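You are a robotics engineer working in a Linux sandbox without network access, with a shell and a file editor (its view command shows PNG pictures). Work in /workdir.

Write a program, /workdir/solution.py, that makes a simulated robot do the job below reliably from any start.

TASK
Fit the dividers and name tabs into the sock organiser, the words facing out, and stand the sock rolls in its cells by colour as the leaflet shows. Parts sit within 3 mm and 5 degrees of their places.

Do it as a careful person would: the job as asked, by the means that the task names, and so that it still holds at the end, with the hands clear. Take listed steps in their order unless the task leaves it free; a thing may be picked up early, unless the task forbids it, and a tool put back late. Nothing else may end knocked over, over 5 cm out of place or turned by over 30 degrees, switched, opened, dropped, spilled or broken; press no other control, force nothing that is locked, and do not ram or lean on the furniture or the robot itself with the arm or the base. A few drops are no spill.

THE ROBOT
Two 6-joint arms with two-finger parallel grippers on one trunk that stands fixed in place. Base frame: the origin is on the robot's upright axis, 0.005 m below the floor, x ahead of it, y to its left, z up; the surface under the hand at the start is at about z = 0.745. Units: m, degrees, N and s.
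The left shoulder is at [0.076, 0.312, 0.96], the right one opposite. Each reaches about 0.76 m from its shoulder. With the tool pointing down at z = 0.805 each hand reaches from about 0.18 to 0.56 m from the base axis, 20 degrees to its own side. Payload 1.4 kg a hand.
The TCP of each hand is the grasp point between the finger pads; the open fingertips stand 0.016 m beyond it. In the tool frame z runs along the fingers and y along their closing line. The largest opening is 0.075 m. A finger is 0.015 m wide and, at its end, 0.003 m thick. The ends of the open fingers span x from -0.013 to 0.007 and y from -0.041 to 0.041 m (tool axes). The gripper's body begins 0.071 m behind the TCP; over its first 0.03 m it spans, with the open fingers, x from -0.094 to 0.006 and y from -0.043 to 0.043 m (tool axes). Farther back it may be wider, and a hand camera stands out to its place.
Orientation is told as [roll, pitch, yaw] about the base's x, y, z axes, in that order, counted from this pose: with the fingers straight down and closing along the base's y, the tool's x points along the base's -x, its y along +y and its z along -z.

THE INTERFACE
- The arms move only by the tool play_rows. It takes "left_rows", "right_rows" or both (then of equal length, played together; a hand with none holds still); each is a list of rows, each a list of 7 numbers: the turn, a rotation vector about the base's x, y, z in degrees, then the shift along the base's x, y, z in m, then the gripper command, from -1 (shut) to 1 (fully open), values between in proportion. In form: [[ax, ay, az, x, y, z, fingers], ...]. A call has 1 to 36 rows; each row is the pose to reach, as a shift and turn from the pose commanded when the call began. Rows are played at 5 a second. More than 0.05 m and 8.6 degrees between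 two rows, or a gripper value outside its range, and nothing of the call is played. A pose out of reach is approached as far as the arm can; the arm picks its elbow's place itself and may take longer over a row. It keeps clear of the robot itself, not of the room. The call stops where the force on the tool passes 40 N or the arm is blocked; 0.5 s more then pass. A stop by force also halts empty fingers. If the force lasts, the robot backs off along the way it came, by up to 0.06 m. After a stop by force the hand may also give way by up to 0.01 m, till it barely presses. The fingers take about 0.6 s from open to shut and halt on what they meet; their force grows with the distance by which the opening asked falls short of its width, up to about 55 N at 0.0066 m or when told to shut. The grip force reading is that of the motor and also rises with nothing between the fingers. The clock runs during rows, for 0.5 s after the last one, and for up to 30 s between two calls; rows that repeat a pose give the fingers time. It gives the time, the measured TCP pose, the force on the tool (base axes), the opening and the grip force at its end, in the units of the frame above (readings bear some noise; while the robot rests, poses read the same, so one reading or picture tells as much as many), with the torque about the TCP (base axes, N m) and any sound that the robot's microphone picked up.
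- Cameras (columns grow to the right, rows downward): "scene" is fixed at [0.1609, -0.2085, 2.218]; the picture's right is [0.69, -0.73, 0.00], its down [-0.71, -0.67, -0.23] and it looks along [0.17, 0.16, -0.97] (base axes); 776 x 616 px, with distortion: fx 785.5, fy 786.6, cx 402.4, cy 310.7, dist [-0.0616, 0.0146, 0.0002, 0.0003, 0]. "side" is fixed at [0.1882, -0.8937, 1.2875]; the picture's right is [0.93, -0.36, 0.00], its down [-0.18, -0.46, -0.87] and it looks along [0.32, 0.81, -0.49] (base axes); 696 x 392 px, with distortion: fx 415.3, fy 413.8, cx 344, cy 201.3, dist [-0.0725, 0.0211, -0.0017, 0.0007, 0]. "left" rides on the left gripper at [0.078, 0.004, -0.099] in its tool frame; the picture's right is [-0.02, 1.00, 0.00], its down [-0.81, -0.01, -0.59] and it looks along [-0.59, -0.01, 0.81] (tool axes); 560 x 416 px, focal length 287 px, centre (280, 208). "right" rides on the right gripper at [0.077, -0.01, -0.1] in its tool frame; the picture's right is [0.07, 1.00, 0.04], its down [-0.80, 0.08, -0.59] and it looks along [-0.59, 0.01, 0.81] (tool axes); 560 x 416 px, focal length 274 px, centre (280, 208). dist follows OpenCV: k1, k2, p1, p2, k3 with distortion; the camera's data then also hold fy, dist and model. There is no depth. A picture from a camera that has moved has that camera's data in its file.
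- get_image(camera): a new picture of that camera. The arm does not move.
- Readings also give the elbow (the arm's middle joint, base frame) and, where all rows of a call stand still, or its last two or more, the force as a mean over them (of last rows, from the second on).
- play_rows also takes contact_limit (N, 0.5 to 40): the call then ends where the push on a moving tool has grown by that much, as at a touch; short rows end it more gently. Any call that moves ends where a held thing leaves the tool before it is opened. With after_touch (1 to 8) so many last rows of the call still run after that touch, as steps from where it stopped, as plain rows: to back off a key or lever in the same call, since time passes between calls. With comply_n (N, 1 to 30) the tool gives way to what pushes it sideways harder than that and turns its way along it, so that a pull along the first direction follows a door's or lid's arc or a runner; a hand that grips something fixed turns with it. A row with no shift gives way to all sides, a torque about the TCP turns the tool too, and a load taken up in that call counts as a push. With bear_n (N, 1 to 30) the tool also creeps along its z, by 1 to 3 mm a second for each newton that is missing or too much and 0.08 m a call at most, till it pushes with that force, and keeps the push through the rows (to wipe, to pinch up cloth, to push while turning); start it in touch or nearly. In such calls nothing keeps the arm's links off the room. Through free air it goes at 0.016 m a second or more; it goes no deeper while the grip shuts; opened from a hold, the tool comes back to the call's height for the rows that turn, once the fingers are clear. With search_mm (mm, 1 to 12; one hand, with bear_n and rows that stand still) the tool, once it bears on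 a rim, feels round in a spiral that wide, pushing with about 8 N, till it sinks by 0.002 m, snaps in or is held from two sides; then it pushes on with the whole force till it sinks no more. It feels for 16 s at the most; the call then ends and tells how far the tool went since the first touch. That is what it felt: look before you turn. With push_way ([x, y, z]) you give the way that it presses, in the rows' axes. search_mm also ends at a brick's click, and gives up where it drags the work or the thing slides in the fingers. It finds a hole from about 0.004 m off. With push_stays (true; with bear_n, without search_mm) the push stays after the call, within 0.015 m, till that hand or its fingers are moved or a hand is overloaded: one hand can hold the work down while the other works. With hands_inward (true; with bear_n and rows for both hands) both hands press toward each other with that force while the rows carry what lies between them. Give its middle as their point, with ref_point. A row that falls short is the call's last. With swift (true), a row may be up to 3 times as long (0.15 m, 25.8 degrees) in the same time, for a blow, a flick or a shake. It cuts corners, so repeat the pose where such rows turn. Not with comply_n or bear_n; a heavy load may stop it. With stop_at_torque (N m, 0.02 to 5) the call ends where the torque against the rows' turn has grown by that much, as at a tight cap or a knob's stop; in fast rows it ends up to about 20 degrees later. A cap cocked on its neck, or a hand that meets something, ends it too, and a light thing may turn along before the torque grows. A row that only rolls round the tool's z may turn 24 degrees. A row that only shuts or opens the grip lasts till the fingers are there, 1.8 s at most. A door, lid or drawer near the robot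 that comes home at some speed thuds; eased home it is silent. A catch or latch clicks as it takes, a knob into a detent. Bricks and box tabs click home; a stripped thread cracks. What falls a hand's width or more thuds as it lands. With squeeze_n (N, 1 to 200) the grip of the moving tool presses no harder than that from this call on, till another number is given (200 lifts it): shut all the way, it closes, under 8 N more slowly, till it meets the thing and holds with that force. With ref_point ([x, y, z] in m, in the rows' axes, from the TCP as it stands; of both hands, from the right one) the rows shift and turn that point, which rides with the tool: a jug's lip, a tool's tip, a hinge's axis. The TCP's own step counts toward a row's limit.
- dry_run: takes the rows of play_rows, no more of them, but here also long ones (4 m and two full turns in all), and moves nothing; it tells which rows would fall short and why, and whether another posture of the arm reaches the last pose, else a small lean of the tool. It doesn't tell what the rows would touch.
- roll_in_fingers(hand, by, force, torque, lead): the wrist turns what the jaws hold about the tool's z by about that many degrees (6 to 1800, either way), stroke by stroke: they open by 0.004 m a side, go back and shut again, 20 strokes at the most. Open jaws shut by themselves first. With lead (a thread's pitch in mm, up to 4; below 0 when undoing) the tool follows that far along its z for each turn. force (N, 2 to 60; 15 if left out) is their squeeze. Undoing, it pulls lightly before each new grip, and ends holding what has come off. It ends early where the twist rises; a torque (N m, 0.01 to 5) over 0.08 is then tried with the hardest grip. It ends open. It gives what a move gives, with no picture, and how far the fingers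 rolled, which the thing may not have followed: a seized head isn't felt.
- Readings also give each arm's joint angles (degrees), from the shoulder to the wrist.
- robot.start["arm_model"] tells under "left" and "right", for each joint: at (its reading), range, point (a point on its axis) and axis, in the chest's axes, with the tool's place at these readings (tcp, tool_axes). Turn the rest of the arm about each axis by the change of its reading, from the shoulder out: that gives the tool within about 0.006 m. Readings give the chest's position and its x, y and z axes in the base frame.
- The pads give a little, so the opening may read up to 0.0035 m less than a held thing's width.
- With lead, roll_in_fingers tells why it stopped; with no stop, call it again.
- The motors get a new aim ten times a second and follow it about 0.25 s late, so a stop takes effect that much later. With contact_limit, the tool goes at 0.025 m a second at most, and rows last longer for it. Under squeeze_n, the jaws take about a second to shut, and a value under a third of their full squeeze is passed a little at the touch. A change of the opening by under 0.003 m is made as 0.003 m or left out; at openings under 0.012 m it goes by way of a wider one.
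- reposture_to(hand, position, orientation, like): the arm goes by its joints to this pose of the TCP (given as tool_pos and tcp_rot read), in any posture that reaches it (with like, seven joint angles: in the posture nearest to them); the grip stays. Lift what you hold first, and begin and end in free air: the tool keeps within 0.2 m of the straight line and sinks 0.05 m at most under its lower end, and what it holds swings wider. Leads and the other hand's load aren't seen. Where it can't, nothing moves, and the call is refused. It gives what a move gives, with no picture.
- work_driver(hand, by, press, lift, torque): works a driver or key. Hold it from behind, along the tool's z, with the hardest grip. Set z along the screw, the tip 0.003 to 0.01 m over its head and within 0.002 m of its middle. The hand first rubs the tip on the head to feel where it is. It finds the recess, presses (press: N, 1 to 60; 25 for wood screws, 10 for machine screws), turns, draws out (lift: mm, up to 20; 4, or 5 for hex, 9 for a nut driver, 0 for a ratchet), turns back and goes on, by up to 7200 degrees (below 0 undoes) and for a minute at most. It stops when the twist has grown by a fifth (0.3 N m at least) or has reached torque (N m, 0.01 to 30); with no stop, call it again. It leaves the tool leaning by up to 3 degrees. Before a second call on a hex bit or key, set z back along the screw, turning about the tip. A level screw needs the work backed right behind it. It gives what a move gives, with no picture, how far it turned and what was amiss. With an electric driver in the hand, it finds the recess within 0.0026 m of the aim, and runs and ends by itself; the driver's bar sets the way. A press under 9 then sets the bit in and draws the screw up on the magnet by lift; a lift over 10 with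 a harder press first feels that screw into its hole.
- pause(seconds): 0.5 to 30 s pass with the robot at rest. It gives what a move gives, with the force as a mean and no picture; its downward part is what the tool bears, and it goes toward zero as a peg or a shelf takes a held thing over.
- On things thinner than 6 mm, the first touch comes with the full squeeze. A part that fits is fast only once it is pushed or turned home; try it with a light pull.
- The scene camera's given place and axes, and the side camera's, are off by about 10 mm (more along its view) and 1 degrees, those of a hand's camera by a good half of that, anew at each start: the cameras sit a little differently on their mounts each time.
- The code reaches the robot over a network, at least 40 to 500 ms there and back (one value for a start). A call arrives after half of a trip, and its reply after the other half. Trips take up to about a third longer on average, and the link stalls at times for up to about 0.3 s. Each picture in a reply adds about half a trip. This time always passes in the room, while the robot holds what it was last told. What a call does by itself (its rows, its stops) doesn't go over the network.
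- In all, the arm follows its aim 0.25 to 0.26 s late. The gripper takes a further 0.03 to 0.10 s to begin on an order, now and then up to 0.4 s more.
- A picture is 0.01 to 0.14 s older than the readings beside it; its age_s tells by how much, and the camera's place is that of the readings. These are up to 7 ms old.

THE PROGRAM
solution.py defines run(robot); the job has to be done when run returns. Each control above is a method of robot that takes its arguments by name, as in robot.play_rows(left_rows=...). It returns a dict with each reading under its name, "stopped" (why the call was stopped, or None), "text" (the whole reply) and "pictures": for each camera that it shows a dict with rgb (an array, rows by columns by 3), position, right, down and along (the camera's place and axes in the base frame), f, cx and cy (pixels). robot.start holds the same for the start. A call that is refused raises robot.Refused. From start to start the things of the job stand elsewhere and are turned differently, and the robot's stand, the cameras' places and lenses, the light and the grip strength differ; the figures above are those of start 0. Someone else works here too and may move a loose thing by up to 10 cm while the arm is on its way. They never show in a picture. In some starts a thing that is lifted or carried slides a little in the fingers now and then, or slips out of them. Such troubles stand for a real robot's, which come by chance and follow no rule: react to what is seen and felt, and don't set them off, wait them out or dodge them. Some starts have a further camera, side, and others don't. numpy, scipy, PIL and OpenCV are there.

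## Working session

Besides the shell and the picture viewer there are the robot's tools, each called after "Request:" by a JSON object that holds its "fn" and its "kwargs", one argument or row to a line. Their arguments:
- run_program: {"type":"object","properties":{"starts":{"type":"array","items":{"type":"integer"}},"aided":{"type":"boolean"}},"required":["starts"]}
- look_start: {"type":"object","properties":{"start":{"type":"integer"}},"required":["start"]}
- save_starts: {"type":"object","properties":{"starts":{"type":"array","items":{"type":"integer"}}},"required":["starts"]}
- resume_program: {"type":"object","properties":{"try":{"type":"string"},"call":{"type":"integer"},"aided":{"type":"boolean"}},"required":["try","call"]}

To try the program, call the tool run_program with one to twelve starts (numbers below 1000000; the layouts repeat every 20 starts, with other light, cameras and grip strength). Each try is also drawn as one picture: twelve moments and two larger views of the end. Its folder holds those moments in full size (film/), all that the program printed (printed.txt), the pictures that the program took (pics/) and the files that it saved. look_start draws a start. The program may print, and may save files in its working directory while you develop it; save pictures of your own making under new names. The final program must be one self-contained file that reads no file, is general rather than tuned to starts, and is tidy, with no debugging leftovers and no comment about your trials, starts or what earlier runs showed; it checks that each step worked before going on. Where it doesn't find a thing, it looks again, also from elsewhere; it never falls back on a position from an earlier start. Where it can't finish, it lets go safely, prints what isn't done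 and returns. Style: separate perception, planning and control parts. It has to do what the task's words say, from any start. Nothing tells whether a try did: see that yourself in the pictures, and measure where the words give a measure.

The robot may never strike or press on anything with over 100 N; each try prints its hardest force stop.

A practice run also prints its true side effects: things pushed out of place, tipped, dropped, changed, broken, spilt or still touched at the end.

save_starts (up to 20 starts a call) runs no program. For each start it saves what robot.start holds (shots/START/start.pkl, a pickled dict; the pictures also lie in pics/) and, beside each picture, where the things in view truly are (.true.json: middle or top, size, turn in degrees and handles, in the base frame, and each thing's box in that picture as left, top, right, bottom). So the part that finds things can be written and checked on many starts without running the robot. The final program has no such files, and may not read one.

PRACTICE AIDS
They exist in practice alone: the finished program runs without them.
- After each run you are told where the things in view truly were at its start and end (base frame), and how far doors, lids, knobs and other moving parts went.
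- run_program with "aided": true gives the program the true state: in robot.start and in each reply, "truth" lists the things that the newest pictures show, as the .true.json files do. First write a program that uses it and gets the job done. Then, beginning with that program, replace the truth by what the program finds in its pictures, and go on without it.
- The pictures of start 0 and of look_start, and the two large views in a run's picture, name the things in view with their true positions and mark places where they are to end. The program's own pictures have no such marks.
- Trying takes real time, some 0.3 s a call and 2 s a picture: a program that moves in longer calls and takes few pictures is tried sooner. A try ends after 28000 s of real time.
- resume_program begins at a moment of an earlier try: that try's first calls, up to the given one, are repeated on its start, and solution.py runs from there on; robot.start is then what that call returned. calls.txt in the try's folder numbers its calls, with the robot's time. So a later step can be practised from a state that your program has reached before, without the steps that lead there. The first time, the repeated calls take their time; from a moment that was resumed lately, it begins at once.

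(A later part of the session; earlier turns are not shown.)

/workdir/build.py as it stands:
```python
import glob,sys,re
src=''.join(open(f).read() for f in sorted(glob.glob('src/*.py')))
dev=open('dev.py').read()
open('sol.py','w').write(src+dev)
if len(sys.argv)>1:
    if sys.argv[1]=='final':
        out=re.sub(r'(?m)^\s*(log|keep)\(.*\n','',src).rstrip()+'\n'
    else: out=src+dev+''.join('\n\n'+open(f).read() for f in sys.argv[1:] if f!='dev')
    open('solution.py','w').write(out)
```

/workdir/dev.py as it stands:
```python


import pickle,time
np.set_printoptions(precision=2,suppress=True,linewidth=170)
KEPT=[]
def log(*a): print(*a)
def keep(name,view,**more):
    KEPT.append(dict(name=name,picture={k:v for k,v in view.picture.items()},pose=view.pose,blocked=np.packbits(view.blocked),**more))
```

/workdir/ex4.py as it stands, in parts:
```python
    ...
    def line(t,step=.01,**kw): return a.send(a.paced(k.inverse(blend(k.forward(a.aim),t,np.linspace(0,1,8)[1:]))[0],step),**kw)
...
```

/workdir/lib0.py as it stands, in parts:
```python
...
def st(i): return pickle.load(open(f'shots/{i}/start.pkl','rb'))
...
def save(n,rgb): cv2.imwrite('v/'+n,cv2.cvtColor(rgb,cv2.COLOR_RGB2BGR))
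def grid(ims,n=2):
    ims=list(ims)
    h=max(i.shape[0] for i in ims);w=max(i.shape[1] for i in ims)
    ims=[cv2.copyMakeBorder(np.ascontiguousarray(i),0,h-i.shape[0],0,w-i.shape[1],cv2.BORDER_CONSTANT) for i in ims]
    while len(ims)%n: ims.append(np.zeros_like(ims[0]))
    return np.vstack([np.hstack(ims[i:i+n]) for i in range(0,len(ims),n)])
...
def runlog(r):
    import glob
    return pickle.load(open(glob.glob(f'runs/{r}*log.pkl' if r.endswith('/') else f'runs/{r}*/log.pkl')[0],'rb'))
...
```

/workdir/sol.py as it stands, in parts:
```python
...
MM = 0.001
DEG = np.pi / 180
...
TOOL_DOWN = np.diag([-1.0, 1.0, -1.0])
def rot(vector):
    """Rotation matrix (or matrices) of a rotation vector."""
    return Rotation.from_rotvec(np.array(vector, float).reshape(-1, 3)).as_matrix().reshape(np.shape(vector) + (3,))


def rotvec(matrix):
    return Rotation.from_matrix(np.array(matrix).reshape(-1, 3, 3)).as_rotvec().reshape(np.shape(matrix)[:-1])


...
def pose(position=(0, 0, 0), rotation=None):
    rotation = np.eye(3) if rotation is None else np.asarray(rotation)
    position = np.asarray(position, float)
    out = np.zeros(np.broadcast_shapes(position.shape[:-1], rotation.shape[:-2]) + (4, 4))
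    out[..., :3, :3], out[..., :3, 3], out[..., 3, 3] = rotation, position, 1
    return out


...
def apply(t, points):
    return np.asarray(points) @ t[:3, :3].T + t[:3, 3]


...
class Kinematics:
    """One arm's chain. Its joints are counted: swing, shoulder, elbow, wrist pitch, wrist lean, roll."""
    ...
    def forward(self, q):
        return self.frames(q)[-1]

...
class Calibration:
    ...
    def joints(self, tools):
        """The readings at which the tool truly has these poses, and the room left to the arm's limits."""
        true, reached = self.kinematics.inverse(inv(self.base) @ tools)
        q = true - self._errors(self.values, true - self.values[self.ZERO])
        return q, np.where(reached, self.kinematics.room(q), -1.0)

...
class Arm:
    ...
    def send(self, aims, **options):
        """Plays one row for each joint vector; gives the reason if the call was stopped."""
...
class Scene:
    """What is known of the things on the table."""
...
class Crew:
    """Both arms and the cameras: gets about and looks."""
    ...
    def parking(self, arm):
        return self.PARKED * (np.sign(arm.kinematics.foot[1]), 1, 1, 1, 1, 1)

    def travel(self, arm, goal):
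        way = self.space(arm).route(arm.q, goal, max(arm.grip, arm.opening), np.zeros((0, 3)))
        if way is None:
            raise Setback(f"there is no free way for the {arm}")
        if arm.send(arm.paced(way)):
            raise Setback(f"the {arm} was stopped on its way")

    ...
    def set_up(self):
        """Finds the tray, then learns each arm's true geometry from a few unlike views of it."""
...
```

```bash
cd /workdir && cat lib0.py lib1.py t19.py t23.py ex5.py; sed -n 1,40p v/truth.txt
```

```text
import pickle,json,numpy as np,cv2,os
def st(i): return pickle.load(open(f'shots/{i}/start.pkl','rb'))
def truth(i):
    out={}
    for c in ['scene','side','left','right']:
        p=f'shots/{i}/pics/000_{c}.true.json'
        if os.path.exists(p):
            for t in json.load(open(p))['things']:
                out[(t['name'],tuple(t.get('centre',t.get('top'))))]=t
    return list(out.values())
def save(n,rgb): cv2.imwrite('v/'+n,cv2.cvtColor(rgb,cv2.COLOR_RGB2BGR))
def grid(ims,n=2):
    ims=list(ims)
    h=max(i.shape[0] for i in ims);w=max(i.shape[1] for i in ims)
    ims=[cv2.copyMakeBorder(np.ascontiguousarray(i),0,h-i.shape[0],0,w-i.shape[1],cv2.BORDER_CONSTANT) for i in ims]
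    while len(ims)%n: ims.append(np.zeros_like(ims[0]))
    return np.vstack([np.hstack(ims[i:i+n]) for i in range(0,len(ims),n)])
def up(im,k): return cv2.resize(im,None,fx=k,fy=k,interpolation=cv2.INTER_CUBIC if k>1 else cv2.INTER_AREA)
def runlog(r):
    import glob
    return pickle.load(open(glob.glob(f'runs/{r}*log.pkl' if r.endswith('/') else f'runs/{r}*/log.pkl')[0],'rb'))
np.set_printoptions(precision=4,suppress=True,linewidth=170)
def camR(p):
    from scipy.spatial.transform import Rotation as Rot
    return Rot.from_matrix(np.array([p['right'],p['down'],p['along']]).T).as_matrix()
def proj(p,X):
    c=(np.asarray(X,float)-p['position'])@camR(p); x=c[...,0]/c[...,2]; y=c[...,1]/c[...,2]
    if 'dist' in p:
        k1,k2,p1,p2,k3=p['dist']; r=x*x+y*y; d=1+k1*r+k2*r*r
        x,y=x*d+2*p1*x*y+p2*(r+2*x*x),y*d+p1*(r+2*y*y)+2*p2*x*y
    return np.stack([p['f']*x+p['cx'],p.get('fy',p['f'])*y+p['cy']],-1)
def org(i):
    t=[t for t in truth(i) if t['name']=='sock organiser'][0]
    a=np.radians(t['yaw']+90); R=np.array([[np.cos(a),-np.sin(a),0],[np.sin(a),np.cos(a),0],[0,0,1]])
    return np.array([*t['centre'][:2],t['foot_top_z'][0]]),R
def rd(r,s):
    from scipy.spatial.transform import Rotation
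    T=np.eye(4);T[:3,3]=r[s+'_tool_pos'];T[:3,:3]=Rotation.from_euler('xyz',r[s+'_tcp_rot'],degrees=True).as_matrix()@np.diag([-1.,1,-1]);return T
from lib0 import *
from sol import *
import time
def draw(v,things,scen=None,k=2,col=(0,255,0),sp=3):
    im=up(v.rgb,k)
    b=cv2.resize(v.blocked,im.shape[1::-1],interpolation=cv2.INTER_NEAREST);im[cv2.morphologyEx(b,cv2.MORPH_GRADIENT,np.ones((2,2)))>0]=(255,0,255)
    for t in things:
        s=Sighting(v,t,scen if scen is not None else things,sp)
        for x,y in (v.project(apply(t.pose,s.points))+.5)*k-.5: cv2.circle(im,(int(round(x)),int(round(y))),1 if k>=2 else 0,col,-1)
    return im
def true_world(i):
    o,R=org(i);W=pose(o,R)
    th=[Thing('tray',TRAY,pose()),Thing('organiser',ORGANISER,pose())]
    for t in truth(i):
        if 'div' in t['name']: th.append(Thing(t['name'],SHORT_DIVIDER if 'short' in t['name'] else LONG_DIVIDER,inv(W)@level(*t['centre'],t['yaw']*DEG)))
    return W,th
def mmdeg(d): return (np.asarray(d)/np.r_[MM,MM,MM,DEG,DEG,DEG]).round(2)
def mkview(e):
    v=View(e['picture']);v.pose=e['pose'];v.blocked=np.unpackbits(e['blocked'])[:v.blocked.size].reshape(v.blocked.shape);return v
def crop(v,p,mm=32,out=200,im=None,k=1):
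    c=v.project(np.array([p]))[0];r=mm*MM*v.focal[0]/apply(inv(v.pose),p)[2]
    s=out/2/r;im=v.rgb if im is None else im
    return cv2.warpAffine(im,np.array([[s/k,0,out/2-s*c[0]+s*(.5/k-.5)],[0,s/k,out/2-s*c[1]+s*(.5/k-.5)]]),(out,out),flags=cv2.INTER_CUBIC)
def cropdraw(v,p,things,scen,mm=32,out=200,col=(255,0,255)):
    im=crop(v,p,mm,out);c=v.project(np.array([p]))[0];s=out/2/(mm*MM*v.focal[0]/apply(inv(v.pose),p)[2])
    for t in things:
        S=Sighting(v,t,scen,2)
        for x,y in (v.project(apply(t.pose,S.points))-c)*s+out/2: cv2.circle(im,(int(round(x)),int(round(y))),1 if out>=260 else 0,col,-1)
    return im
from lib1 import *
TURNS=spun(turn_onto(directions(200),Z),12)
ims=[];out={}
for i in (2,10,13,15,17,18):
    L=pickle.load(open(f'v/tabs{i}.pkl','rb'));W,th=true_world(i)
    for col in('yellow','orange','green'):
        E=[e for e in L if e['name']==col+' name tab'];V=[mkview(e) for e in E];p=E[0]['target']-Z*.01;t0=time.time()
        P=p+[.002,-.001,.001]+lattice(*[np.arange(-9,10,2.)*MM]*3);S=sweep(TAB,TURNS,P,V,.002);t1=time.time()
        best=np.argsort(-S.max(1))[:25];tab=Thing('tab',TAB,None);R=[]
        for b in best:
            tab.pose=pose(P[S[b].argmax()],TURNS[b]);f=refine({tab:(tab.pose,spread(4,4,4,15,15,15))},[(v,tab) for v in V],th,(6,3,1.5));sh,n=f.support()
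            R.append((n-.35*n/sh,sh,tab.pose,len(R)))
        R.sort(key=lambda r:-r[0]);tab.pose=R[0][2];riv=[r for r in R if gap(r[2],tab.pose)[1]>.5]
        print(i,col,round(R[0][0]),round(R[0][1],2),R[0][3],'rival',round(riv[0][0]) if riv else None,((tab.pose[:3,3]-p)/MM).round(1),'tilt',round(np.arccos(tab.pose[2,2])/DEG),round(t1-t0,1),round(time.time()-t1,1))
        ims+=[cropdraw(v,p,[tab],th,28,260) for v in V[1:2]];out[i,col]=tab.pose
save('a.png',grid(ims,6));pickle.dump(out,open('v/tabposes.pkl','wb'))
from lib1 import *
rows=[];tabs={}
for e in pickle.load(open('v/scenes.pkl','rb')):
    v=mkview(e);W,th=true_world(e['i']);t0=time.time();P=[];S=[]
    for x in np.arange(-.2,.38,.12):
        for y in np.arange(0.06,.66,.12):
            p=lattice(x+np.arange(0,.12,.002),y+np.arange(0,.12,.002),[.031]);P.append(p);S.append(sweep(ROLL,np.eye(3)[None],p,[v],.002)[0])
    P=np.concatenate(P);S=np.concatenate(S);F=[]
    for k in range(15):
        b=S.argmax();F.append((S[b],P[b]));S[np.linalg.norm(P-P[b],axis=1)<.045]=0
    fl=np.median(v.sample(v.rgb,v.project(lattice(np.arange(-.15,.15,.01),np.r_[-.42:-.12:.01,.12:.42:.01],[0]))),axis=0)
    print(e['i'],[int(f[0]*100) for f in F],round(time.time()-t0,1),fl)
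    for s,p in F[:12]:
        px=v.project(p+lattice(*[np.arange(-14,15,2)*MM]*2,[.03]))
        if s>.62 and v.shows(px).all(): rows.append(cv2.cvtColor(np.median(v.sample(v.rgb,px),axis=0).astype(np.float32)[None,None]/255,cv2.COLOR_RGB2HSV)[0,0])
    for t in truth(e['i']):
        if 'tab' in t['name']:
            px=v.project(apply(inv(W),t['centre'])+lattice(*[np.arange(-5,6,2)*MM]*2,[.008]))
            if v.shows(px).all(): tabs.setdefault(t['name'],[]).append(np.median(v.sample(v.colours,px),axis=0))
im=np.full((620,1480,3),255,np.uint8)
for h in range(0,361,30): cv2.line(im,(20+h*4,0),(20+h*4,600),(200,200,200));cv2.putText(im,str((h-60)%360),(10+h*4,615),0,.4,(0,0,0))
for s in range(11): cv2.line(im,(0,600-s*58),(1480,600-s*58),(220,220,220))
def dot(c,m):
    col=(cv2.cvtColor(np.float32(c)[None,None],cv2.COLOR_HSV2RGB)[0,0]*230).tolist();cv2.drawMarker(im,(int(20+(c[0]+60)%360*4),int(600-c[1]*580)),col,m,7,2)
for c in rows: dot(c,cv2.MARKER_SQUARE)
for n in tabs:
    for c in tabs[n]: dot(c,cv2.MARKER_TILTED_CROSS)
save('a.png',im)
def run(robot):
    scene=Scene();crew=Crew(robot,scene);truth=robot.start['truth']
    try:
        crew.set_up();v=crew.overview();v.picture=crew.picture('scene');keep('scene',v,truth=truth,cal={a.side:(a.calibration.first_base,a.calibration.first_seat) for a in crew.arms})
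        o=[t for t in truth if t['name']=='sock organiser'][0];W=level(*o['centre'][:2],o['foot_top_z'][0],(o['yaw']+90)*DEG)
        for t in truth:
            if 'div' in t['name']: scene.parts.append(Thing(t['name'],SHORT_DIVIDER if 'short' in t['name'] else LONG_DIVIDER,inv(W)@level(*t['centre'],t['yaw']*DEG)))
        blanket=Thing('b',Shape([block((-170,300),(110,480),(0,64))]),pose())
        G=Ground(scene.standing()+[blanket]);scene.ground=lambda but=None:G
        for arm in crew.arms:
            crew.calibrate(arm)
            print('base err',between(inv(W),arm.calibration.base)/np.repeat([MM,DEG],3))
            if arm.side=='right':
                jobs=[(t['name'],apply(inv(W),t['centre'])+Z*.01,(.13,.17),4) for t in truth if 'tab' in t['name']]+[('div',np.array([0,-.21,.05]),(.16,.25),2),('div',np.array([0,-.31,.05]),(.16,.25),2)]
            else:
                jobs=[(t['name'],apply(inv(W),t['centre'])+Z*.04,(.13,.2),1) for t in truth if 'roll' in t['name']][::2]
            for name,p,dist,n in jobs:
                seen=[]
                for _ in range(n):
                    sp=crew.space(arm);q,cam=sp.viewpoints(p,dist,crew.rng);d=unit(cam[:,:3,3]-p)
                    cost=np.max([d@s for s in seen],axis=0) if seen else -d[:,2]
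                    g=sp.first_clear(q[np.argsort(cost+.05*np.abs(q-arm.q).max(axis=1))],WIDEST,.02)
                    if g is None: print('no view',name);continue
                    crew.travel(arm,g);v=crew.look(arm);KEPT[-1].update(name=name,target=p);seen.append(unit(v.pose[:3,3]-p))
            # touch the organiser's floor
            arm.grip=0.0
            for yaw,tilt in((0,10),(40,25)):
                T=pose((-.07,np.sign(arm.kinematics.foot[1])*.03,.04),rot(-Y*tilt*DEG)@rot(Z*yaw*DEG)@TOOL_DOWN)
                q,room=arm.calibration.joints(np.array([shifted(T,Z*z) for z in(.05,0,-.045)]))
                if room.min()<3*DEG or crew.space(arm).hand_clearance(shifted(T,-Z*.008)[None],0)[0]<.004: continue
                crew.travel(arm,q[0]);arm.send(arm.paced(q[1],.01));arm.send(arm.paced(q[2],.004),contact_limit=7)
                print('touch',tilt,arm.tool[:3,3]/MM,'tip',apply(arm.tool,FINGERTIPS[1].corners)[:,2].min()/MM-8,arm.reading('force'));arm.send(arm.paced(q[0]))
            arm.grip=WIDEST;crew.travel(arm,crew.parking(arm))
    finally:
        pickle.dump(KEPT,open('log.pkl','wb'));print('\n'*3000)
--- 0 {'scene': ((616, 776), 785.5, [0.1609, -0.2085, 2.218]), 'right': ((416, 560), 273.6, [0.1851, -0.0893, 1.1218]), 'left': ((416, 560), 287.0, [0.1784, 0.4767, 1.0766]), 'side': ((392, 696), 415.3, [0.1882, -0.8937, 1.2875])}
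   sock organiser [0.494, -0.01, 0.777] [0.212, 0.279, 0.052] -96.0 0 [0.751, 0.803] []
   short divider [0.477, -0.191, 0.773] [0.193, 0.005, 0.044] 172.0 0 [0.751, 0.795] []
   short divider [0.472, -0.216, 0.773] [0.193, 0.005, 0.044] 174.0 0 [0.751, 0.795] []
   short divider [0.468, -0.258, 0.773] [0.193, 0.005, 0.044] 174.0 0 [0.751, 0.795] []
   long divider [0.457, -0.316, 0.773] [0.26, 0.005, 0.044] 174.0 0 [0.751, 0.795] []
   long divider [0.458, -0.341, 0.773] [0.26, 0.005, 0.044] 174.0 0 [0.751, 0.795] []
   yellow name tab [0.476, -0.379, 0.76] [0.036, 0.015, 0.028] 125.0 31 [0.744, 0.776] []
   orange name tab [0.513, -0.466, 0.752] [0.036, 0.015, 0.028] 131.0 90 [0.745, 0.76] []
   green name tab [0.318, -0.434, 0.76] [0.036, 0.015, 0.028] -137.0 103 [0.745, 0.775] []
   yellow sock roll [0.496, 0.238, 0.782] [0.051, 0.051, 0.062] -129.0 0 [0.751, 0.813] []
   yellow sock roll [0.65, 0.223, 0.782] [0.051, 0.051, 0.062] -21.0 0 [0.751, 0.813] []
   blue sock roll [0.753, 0.133, 0.776] [0.051, 0.051, 0.062] -50.0 0 [0.745, 0.807] []
   blue sock roll [0.552, 0.347, 0.782] [0.051, 0.051, 0.062] 170.0 0 [0.751, 0.813] []
   white sock roll [0.556, 0.137, 0.782] [0.051, 0.051, 0.062] 81.0 0 [0.751, 0.813] []
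   white sock roll [0.728, 0.255, 0.776] [0.051, 0.051, 0.062] 84.0 0 [0.745, 0.807] []
   red sock roll [0.575, 0.244, 0.782] [0.051, 0.051, 0.062] 92.0 0 [0.751, 0.813] []
--- 1 {'scene': ((616, 776), 765.6, [0.5328, -0.0512, 2.1838]), 'right': ((416, 560), 299.7, [0.2589, -0.2644, 1.1063]), 'left': ((416, 560), 261.4, [0.2307, 0.1176, 1.0672]), 'side': ((392, 696), 436.2, [-0.0022, -0.8521, 1.1767])}
   sock organiser [0.362, -0.066, 0.762] [0.212, 0.279, 0.052] -97.0 0 [0.736, 0.788] []
   short divider [0.344, -0.23, 0.758] [0.193, 0.005, 0.044] 173.0 0 [0.736, 0.78] []
   short divider [0.36, -0.254, 0.758] [0.193, 0.005, 0.044] 172.0 0 [0.736, 0.78] []
   short divider [0.334, -0.313, 0.758] [0.193, 0.005, 0.044] 173.0 0 [0.736, 0.78] []
   long divider [0.329, -0.355, 0.758] [0.26, 0.005, 0.044] 173.0 0 [0.736, 0.78] []
   long divider [0.324, -0.397, 0.758] [0.26, 0.005, 0.044] 173.0 0 [0.736, 0.78] []
   yellow name tab [0.318, -0.453, 0.754] [0.036, 0.015, 0.028] -97.0 0 [0.74, 0.768] []
   orange name tab [0.402, -0.463, 0.754] [0.036, 0.015, 0.028] -97.0 0 [0.74, 0.768] []
   green name tab [0.253, -0.441, 0.745] [0.036, 0.015, 0.028] 83.0 37 [0.73, 0.761] []
   yellow sock roll [0.448, 0.253, 0.767] [0.051, 0.051, 0.062] 136.0 0 [0.736, 0.798] []
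   yellow sock roll [0.261, 0.101, 0.767] [0.051, 0.051, 0.062] -90.0 0 [0.736, 0.798] []
   blue sock roll [0.491, 0.096, 0.767] [0.051, 0.051, 0.062] 176.0 0 [0.736, 0.798] []
   blue sock roll [0.345, 0.133, 0.767] [0.051, 0.051, 0.062] -32.0 0 [0.736, 0.798] []
   white sock roll [0.414, 0.096, 0.767] [0.051, 0.051, 0.062] -124.0 0 [0.736, 0.798] []
   white sock roll [0.599, 0.298, 0.761] [0.051, 0.051, 0.062] 32.0 0 [0.73, 0.792] []
   red sock roll [0.351, 0.197, 0.767] [0.051, 0.051, 0.062] 34.0 0 [0.736, 0.798] []
--- 2 {'scene': ((616, 776), 594.5, [0.6915, 0.1205, 1.8229]), 'right': ((416, 560), 258.0, [0.2364, -0.1055, 1.0673]), 'left': ((416, 560), 280.4, [0.2359, 0.2363, 1.1177]), 'side': ((392, 696), 506.7, [0.0388, -0.7795, 1.1889])}
   sock organiser [0.437, 0.066, 0.767] [0.212, 0.279, 0.052] -94.0 0 [0.741, 0.793] []
   short divider [0.426, -0.078, 0.763] [0.193, 0.005, 0.044] -177.0 0 [0.741, 0.785] []
   short divider [0.423, -0.141, 0.763] [0.193, 0.005, 0.044] 176.0 0 [0.741, 0.785] []
   short divider [0.41, -0.182, 0.763] [0.193, 0.005, 0.044] 177.0 0 [0.741, 0.785] []
   long divider [0.417, -0.224, 0.763] [0.26, 0.005, 0.044] 176.0 0 [0.741, 0.785] []
```

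View /workdir/start0/pics/000_scene.png

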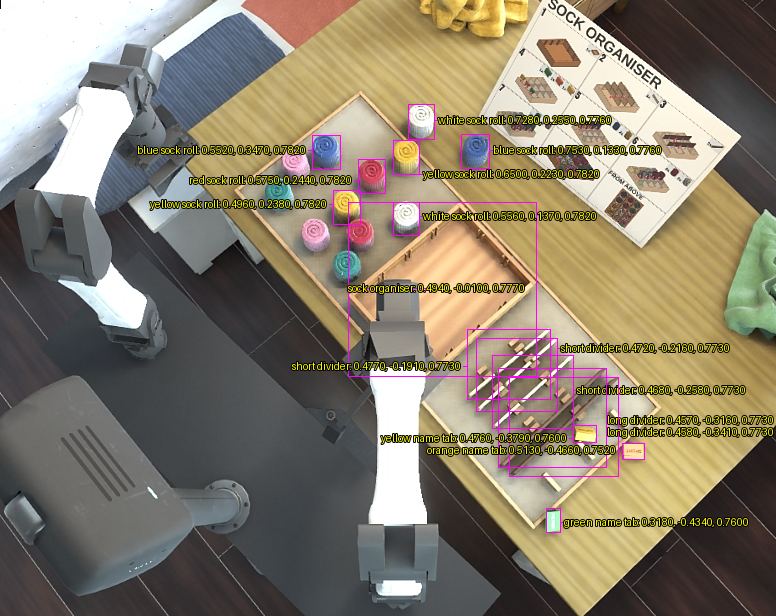

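View /workdir/start0/pics/000_side.png

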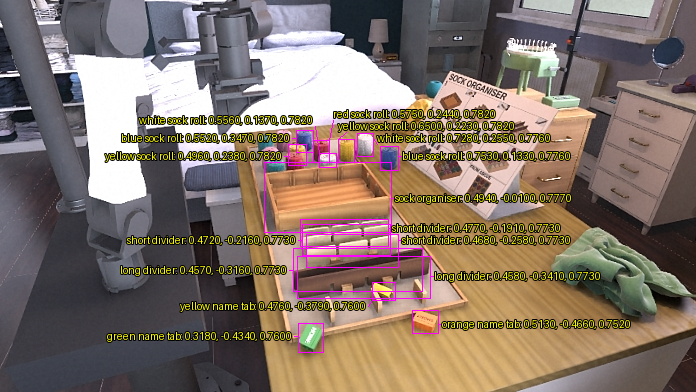

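```bash
cd /workdir && cat > ex6.py <<'EOF'
def run(robot):
    scene=Scene();crew=Crew(robot,scene);rng=np.random.default_rng(1);L=[]
    try:
        crew.set_up()
        for arm in crew.arms:
            s=np.sign(arm.kinematics.foot[1])
            for p,tilt in(((-.1,0,.16),0),((.08,0,.16),35),((0,s*.3,.16),10)):
                c=arm.calibration;f=apply(c.base,arm.kinematics.foot);a=np.arctan2(p[1]-f[1],p[0]-f[0])
                q,room=c.joints(pose(p,rot(Z*a)@rot(-Y*tilt*DEG)@TOOL_DOWN))
                if room<4*DEG: continue
                crew.travel(arm,q)
                for k in range(45):
                    a0,q0=arm.aim,arm.q
                    step=rng.choice([.1,.2,.35,.6,1,1.6,2.5],6)*DEG*np.where(rng.random(6)<.5+.1*(q-a0)/DEG,1,-1)
                    n=rng.choice([1,1,2,3])
                    arm.send(np.linspace(a0,a0+step,n+1)[1:]);q1=arm.q
                    q2=None
                    if k%9==0: arm.send(arm.aim);q2=arm.q
                    L.append((arm.side,p,n,a0,q0,arm.aim,q1,q2))
            crew.travel(arm,crew.parking(arm))
    finally:
        pickle.dump(L,open('log.pkl','wb'));print('\n'*3000)
EOF
python3 build.py ex6.py
```

```text
(no output)
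```

Request:
{"fn": "run_program", "kwargs": {
  "starts": [2,7],
  "aided": true
}}

```text
start 2: the program ran to its end; ended at 356 s after 262 calls; force stops 0; side effects: none; picture: runs/010_start2/film.png
truly, at the start (base frame, m): sock organiser middle [0.437, 0.066, 0.767], turned -94.0 degrees; short divider middle [0.426, -0.078, 0.763], turned -177.0 degrees; short divider middle [0.423, -0.141, 0.763], turned 176.0 degrees; short divider middle [0.41, -0.182, 0.763], turned 177.0 degrees; long divider middle [0.417, -0.224, 0.763], turned 176.0 degrees; long divider middle [0.412, -0.247, 0.763], turned 177.0 degrees; yellow name tab middle [0.37, -0.334, 0.751], turned 64.0 degrees; orange name tab middle [0.462, -0.378, 0.749], turned 42.0 degrees; green name tab middle [0.274, -0.315, 0.749], turned 122.0 degrees; yellow sock roll middle [0.381, 0.252, 0.772], turned 85.0 degrees; yellow sock roll middle [0.485, 0.221, 0.772], turned -140.0 degrees; blue sock roll middle [0.345, 0.328, 0.772], turned -91.0 degrees; blue sock roll middle [0.321, 0.23, 0.772], turned -135.0 degrees; white sock roll middle [0.499, 0.297, 0.772], turned 145.0 degrees; white sock roll middle [0.66, 0.368, 0.766], turned 11.0 degrees; red sock roll middle [0.433, 0.405, 0.772], turned 4.0 degrees
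truly, at the end (base frame, m): sock organiser middle [0.437, 0.066, 0.767], turned -94.0 degrees; short divider middle [0.426, -0.078, 0.763], turned -177.0 degrees; short divider middle [0.423, -0.141, 0.763], turned 176.0 degrees; short divider middle [0.41, -0.182, 0.763], turned 177.0 degrees; long divider middle [0.417, -0.224, 0.763], turned 176.0 degrees; long divider middle [0.412, -0.247, 0.763], turned 177.0 degrees; yellow name tab middle [0.37, -0.334, 0.751], turned 64.0 degrees; orange name tab middle [0.462, -0.378, 0.749], turned 42.0 degrees; green name tab middle [0.274, -0.315, 0.749], turned 122.0 degrees; yellow sock roll middle [0.381, 0.252, 0.772], turned 85.0 degrees; yellow sock roll middle [0.485, 0.221, 0.772], turned -140.0 degrees; blue sock roll middle [0.345, 0.328, 0.772], turned -91.0 degrees; blue sock roll middle [0.321, 0.23, 0.772], turned -135.0 degrees; white sock roll middle [0.499, 0.297, 0.772], turned 145.0 degrees; white sock roll middle [0.66, 0.368, 0.766], turned 11.0 degrees; red sock roll middle [0.433, 0.405, 0.772], turned 4.0 degrees

start 7: the program ran to its end; ended at 360 s after 313 calls; force stops 0; side effects: none; picture: runs/010_start7/film.png
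truly, at the start (base frame, m): sock organiser middle [0.454, 0.019, 0.768], turned -90.0 degrees; short divider middle [0.454, -0.146, 0.764], turned 180.0 degrees; short divider middle [0.453, -0.188, 0.764], turned 180.0 degrees; short divider middle [0.453, -0.23, 0.764], turned 180.0 degrees; long divider middle [0.453, -0.272, 0.764], turned 180.0 degrees; long divider middle [0.453, -0.314, 0.764], turned -180.0 degrees; yellow name tab middle [0.453, -0.371, 0.76], turned -90.0 degrees; orange name tab middle [0.559, -0.336, 0.749], turned -13.0 degrees; green name tab middle [0.393, -0.423, 0.749], turned -37.0 degrees; yellow sock roll middle [0.343, 0.168, 0.773], turned 87.0 degrees; yellow sock roll middle [0.331, 0.279, 0.773], turned 177.0 degrees; blue sock roll middle [0.347, 0.343, 0.773], turned -118.0 degrees; blue sock roll middle [0.574, 0.363, 0.773], turned 140.0 degrees; white sock roll middle [0.504, 0.195, 0.773], turned -16.0 degrees; white sock roll middle [0.395, 0.272, 0.773], turned -116.0 degrees; red sock roll middle [0.483, 0.377, 0.773], turned 37.0 degrees
truly, at the end (base frame, m): sock organiser middle [0.454, 0.019, 0.768], turned -90.0 degrees; short divider middle [0.454, -0.146, 0.764], turned 180.0 degrees; short divider middle [0.453, -0.188, 0.764], turned 180.0 degrees; short divider middle [0.453, -0.23, 0.764], turned 180.0 degrees; long divider middle [0.453, -0.272, 0.764], turned 180.0 degrees; long divider middle [0.453, -0.314, 0.764], turned -180.0 degrees; yellow name tab middle [0.453, -0.371, 0.76], turned -90.0 degrees; orange name tab middle [0.559, -0.336, 0.749], turned -13.0 degrees; green name tab middle [0.393, -0.423, 0.749], turned -37.0 degrees; yellow sock roll middle [0.343, 0.168, 0.773],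 turned 87.0 degrees; yellow sock roll middle [0.331, 0.279, 0.773], turned 177.0 degrees; blue sock roll middle [0.347, 0.343, 0.773], turned -118.0 degrees; blue sock roll middle [0.574, 0.363, 0.773], turned 140.0 degrees; white sock roll middle [0.504, 0.195, 0.773], turned -16.0 degrees; white sock roll middle [0.395, 0.272, 0.773], turned -116.0 degrees; red sock roll middle [0.483, 0.377, 0.773], turned 37.0 degrees
```

```bash
cd /workdir && cat > t24.py <<'EOF'
from lib1 import *
ims=[]
for r in('010_start2','010_start7'):
  L=runlog(r)
  print(r,'creep',np.abs(np.array([e[7]-e[6] for e in L if e[7] is not None])/DEG).max(0),np.abs(np.array([e[7]-e[6] for e in L if e[7] is not None])/DEG).mean(0))
  for side in('left','right'):
    E=[e for e in L if e[0]==side];ps=list(dict.fromkeys(e[1] for e in E))
    for j in range(6):
        im=np.full((240,260,3),255,np.uint8)
        for g in np.arange(-3,3.1,1): cv2.line(im,(int(130+g*40),0),(int(130+g*40),240),(220,220,220) if g else (120,120,120))
        for g in np.arange(-1,1.1,.5): cv2.line(im,(0,int(120-g*100)),(260,int(120-g*100)),(220,220,220) if g else (120,120,120))
        for e in E:
            x=(e[5]-e[4])[j]/DEG;y=(e[5]-e[6])[j]/DEG
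            cv2.circle(im,(int(130+x*40),int(120-y*100)),2,[(255,0,0),(0,150,0),(0,0,255)][ps.index(e[1])],-1 if e[2]==1 else 1)
        cv2.putText(im,f'{side} J{j+1}',(2,12),0,.4,(0,0,0));ims.append(im)
save('a.png',grid(ims,6))
EOF
python3 t24.py
```

```text
010_start2 creep [0.28 0.08 0.32 0.31 0.11 0.1 ] [0.05 0.03 0.05 0.04 0.04 0.04]
010_start7 creep [0.23 0.2  0.18 0.19 0.32 0.1 ] [0.04 0.03 0.04 0.05 0.05 0.03]
```

View /workdir/v/a.png

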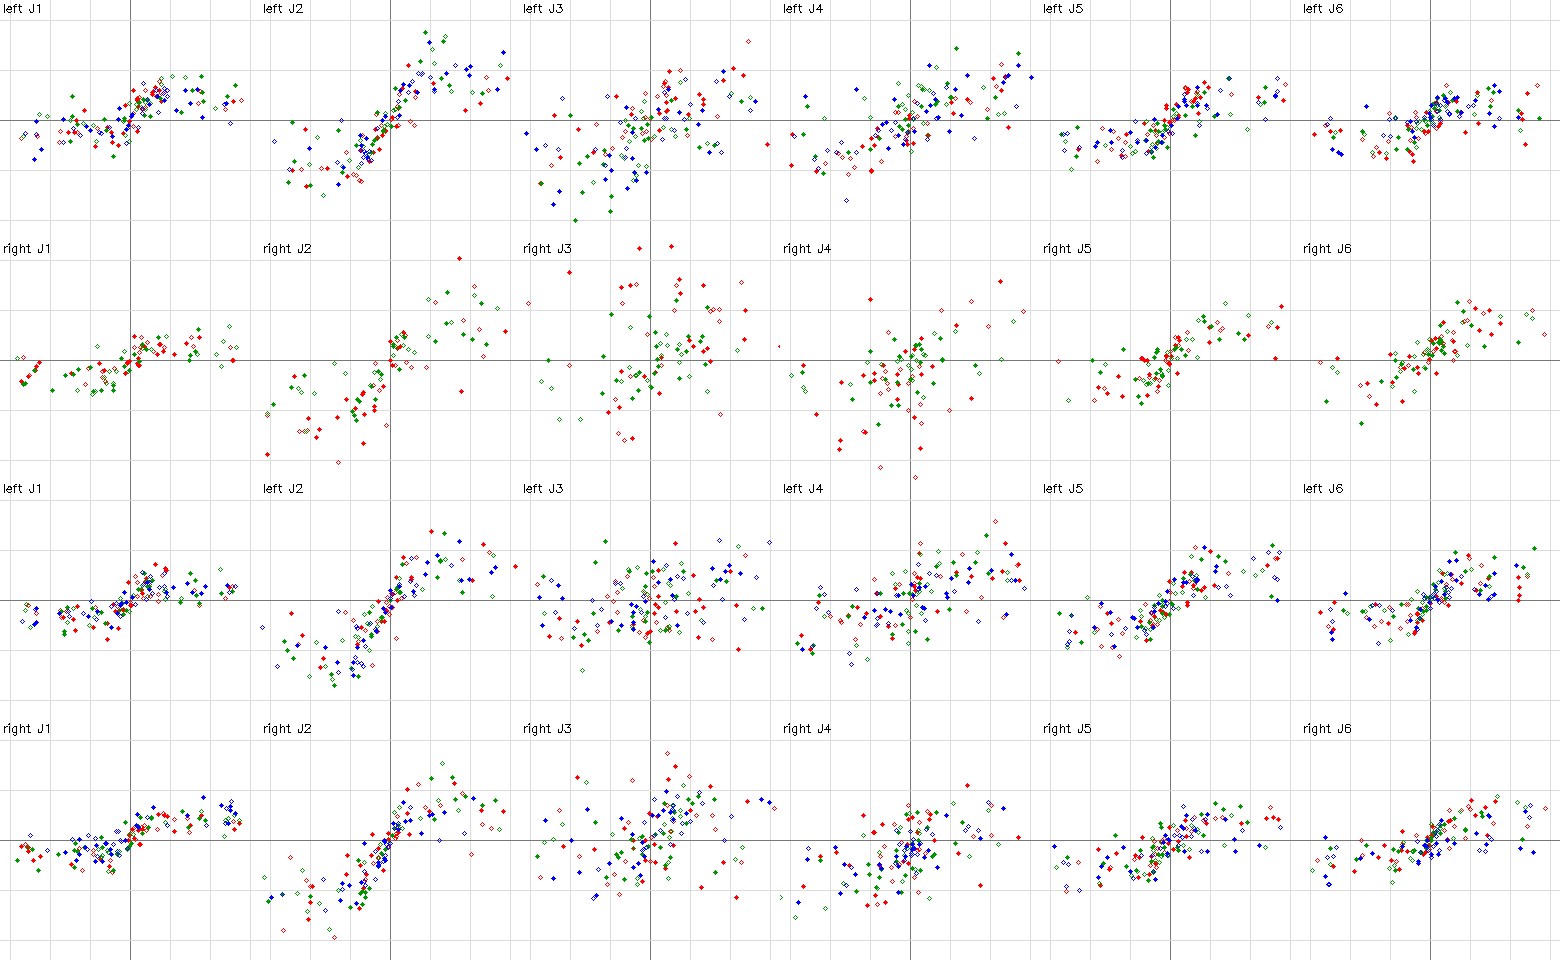

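```bash
cd /workdir && cat > t24b.py <<'EOF'
from lib1 import *
for r,i in(('010_start2',2),('010_start7',7)):
  L=runlog(r)
  for side in('left','right'):
    K=Kinematics(st(i),side);E=[e for e in L if e[0]==side]
    def d(a,b):
        A,B=K.forward(a),K.forward(b);return np.r_[(B[:3,3]-A[:3,3])/MM,rotvec(B[:3,:3]@A[:3,:3].T)/DEG]
    C=np.array([d(e[6],e[7]) for e in E if e[7] is not None]);print(r,side,'repeat rms',np.sqrt((C**2).mean(0)))
    for p in dict.fromkeys(e[1] for e in E):
        F=[e for e in E if e[1]==p];x=np.array([e[5]-e[4] for e in F]);y=np.array([e[5]-e[6] for e in F]);b=[];res=[]
        for j in range(6):
            best=min(((np.std(y[:,j]-a*np.tanh(x[:,j]/w)),a,w) for a in np.arange(.02,.8,.02)*DEG for w in np.arange(.1,1.5,.05)*DEG));b.append(best);res.append(y[:,j]-best[1]*np.tanh(x[:,j]/best[2]))
        res=np.array(res).T;R=np.array([d(e[6],e[6]+s) for e,s in zip(F,res)]);b=np.array(b)/DEG
        print(p,'q',(F[0][5]/DEG).round(),'band',b[:,1],'w',b[:,2],'\n      res',b[:,0],'cart',R.std(0),'mean',R.mean(0),'ac',np.array([np.corrcoef(R[1:,k],R[:-1,k])[0,1] for k in range(6)]))
print(np.array([(e[7]-e[6])/DEG for e in E if e[7] is not None]))
EOF
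python3 t24b.py
```

```text
010_start2 left repeat rms [0.55 0.53 0.34 0.07 0.1  0.09]
(-0.1, 0, 0.16) q [-38.  30.  -2. -29.  -0.  -0.] band [0.18 0.4  0.32 0.36 0.26 0.16] w [0.25 0.65 1.35 1.35 0.5  0.35] 
      res [0.1  0.15 0.22 0.15 0.1  0.15] cart [0.81 0.69 0.63 0.14 0.16 0.13] mean [ 0.33  0.2   0.07 -0.04 -0.08  0.01] ac [ 0.07  0.15  0.06 -0.21 -0.05  0.02]
(0.08, 0, 0.16) q [-26.  35.  -6. -65.  -1.  -0.] band [0.16 0.48 0.34 0.22 0.2  0.16] w [0.35 0.6  1.3  0.75 0.45 0.25] 
      res [0.13 0.17 0.24 0.2  0.12 0.1 ] cart [0.84 0.95 1.12 0.13 0.18 0.1 ] mean [ 0.72  0.21  0.47 -0.07 -0.02  0.04] ac [-0.15  0.19  0.12 -0.34 -0.14  0.24]
(0, np.float64(0.3), 0.16) q [ 11.  34.  -7. -33.   3.   0.] band [0.16 0.44 0.2  0.32 0.22 0.12] w [0.35 0.6  0.1  1.45 0.3  0.25] 
      res [0.11 0.13 0.26 0.21 0.11 0.11] cart [0.87 0.82 0.94 0.11 0.2  0.14] mean [ 0.54  0.19  0.22 -0.01 -0.08  0.04] ac [-0.04 -0.06  0.13 -0.11 -0.02 -0.15]
010_start2 right repeat rms [0.16 0.43 0.45 0.04 0.07 0.05]
(0.08, 0, 0.16) q [ 40.  58. -44. -48.   0.  -0.] band [0.12 0.5  0.1  0.36 0.26 0.3 ] w [0.25 0.7  0.35 1.45 0.5  0.8 ] 
      res [0.08 0.25 0.55 0.4  0.12 0.14] cart [0.76 0.95 1.78 0.2  0.2  0.14] mean [-0.03 -0.04  0.19  0.03 -0.06  0.07] ac [-0.13  0.37 -0.05 -0.18 -0.23 -0.04]
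(0, np.float64(-0.3), 0.16) q [ 15.  25.   6. -37.  -0.   0.] band [0.16 0.38 0.14 0.16 0.28 0.32] w [0.35 0.55 0.25 0.7  0.65 1.  ] 
      res [0.11 0.16 0.24 0.19 0.14 0.14] cart [0.75 0.57 0.87 0.13 0.17 0.12] mean [ 0.49 -0.01  0.19  0.05 -0.1   0.06] ac [ 0.35  0.39  0.13  0.1  -0.11 -0.25]
010_start7 left repeat rms [0.17 0.64 0.45 0.06 0.09 0.07]
(-0.1, 0, 0.16) q [-44.  44. -25. -20.  -1.  -0.] band [0.16 0.42 0.06 0.22 0.32 0.18] w [0.25 0.55 0.1  0.2  0.75 0.3 ] 
      res [0.1  0.16 0.24 0.21 0.13 0.11] cart [0.77 0.69 0.87 0.16 0.2  0.11] mean [ 0.13 -0.24  0.49 -0.06 -0.04 -0.02] ac [ 0.02 -0.16 -0.21 -0.22 -0.26 -0.3 ]
(0.08, 0, 0.16) q [-31.  45. -23. -58.  -1.  -0.] band [0.14 0.52 0.1  0.36 0.28 0.22] w [0.2  0.9  1.45 1.35 0.5  0.4 ] 
      res [0.09 0.19 0.28 0.23 0.13 0.11] cart [0.67 0.66 1.41 0.11 0.19 0.11] mean [ 0.01 -0.23  1.02 -0.07 -0.08  0.02] ac [-0.02  0.04 -0.08 -0.13 -0.23 -0.02]
(0, np.float64(0.3), 0.16) q [  2.  30.  -2. -35.   3.   0.] band [0.14 0.44 0.12 0.2  0.28 0.18] w [0.3  0.6  0.1  0.95 0.65 0.3 ] 
      res [0.07 0.15 0.2  0.19 0.12 0.12] cart [0.61 0.48 0.86 0.12 0.18 0.13] mean [-0.04 -0.02  0.44  0.   -0.06 -0.02] ac [ 0.07  0.2   0.15 -0.12 -0.13  0.04]
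010_start7 right repeat rms [0.24 0.26 0.34 0.06 0.06 0.04]
(-0.1, 0, 0.16) q [ 48.  53. -39. -12.   0.   0.] band [0.16 0.4  0.12 0.16 0.28 0.22] w [0.35 0.6  0.2  0.6  1.   0.85] 
      res [0.08 0.21 0.34 0.26 0.1  0.11] cart [0.73 0.6  0.94 0.18 0.18 0.11] mean [ 0.21  0.05  0.1   0.03 -0.07  0.03] ac [-0.13  0.03 -0.13 -0.15 -0.13 -0.38]
(0.08, 0, 0.16) q [ 36.  50. -30. -52.   0.   0.] band [0.18 0.5  0.1  0.34 0.22 0.24] w [0.3  0.6  0.25 1.45 0.75 0.7 ] 
      res [0.08 0.15 0.25 0.22 0.13 0.1 ] cart [0.57 0.71 1.39 0.14 0.2  0.1 ] mean [ 0.37  0.34  0.63  0.06 -0.16  0.  ] ac [ 0.06 -0.04 -0.3  -0.13 -0.4   0.1 ]
(0, np.float64(-0.3), 0.16) q [  2.  30.  -3. -35.   0.  -0.] band [0.18 0.38 0.22 0.28 0.18 0.18] w [0.3  0.5  0.15 1.45 0.3  1.45] 
      res [0.09 0.13 0.19 0.15 0.13 0.13] cart [0.72 0.44 0.89 0.12 0.19 0.14] mean [ 0.23  0.45  0.21 -0.06 -0.13  0.02] ac [-0.24  0.23 -0.11 -0.07 -0.11 -0.01]
[[-0.03 -0.04  0.01 -0.06  0.09  0.1 ]
 [-0.02  0.04  0.02  0.06  0.02  0.04]
 [-0.01  0.    0.02 -0.   -0.    0.01]
 [-0.   -0.    0.04 -0.   -0.    0.  ]
 [-0.03  0.04 -0.01  0.03 -0.01  0.03]
 [-0.02  0.04  0.01 -0.01  0.03  0.01]
 [-0.02  0.01  0.01 -0.01  0.09  0.02]
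 [ 0.05  0.07 -0.02 -0.06 -0.1  -0.03]
 [-0.03 -0.04  0.1  -0.03  0.09  0.02]
 [ 0.02 -0.01  0.18  0.01  0.01 -0.01]
 [-0.    0.04 -0.05  0.06  0.   -0.  ]
 [-0.03 -0.01 -0.01 -0.01  0.08  0.05]
 [ 0.11  0.01 -0.03  0.07 -0.01 -0.01]
 [ 0.03 -0.02  0.01 -0.   -0.07 -0.02]
 [ 0.03  0.02  0.02 -0.03  0.   -0.02]]
```

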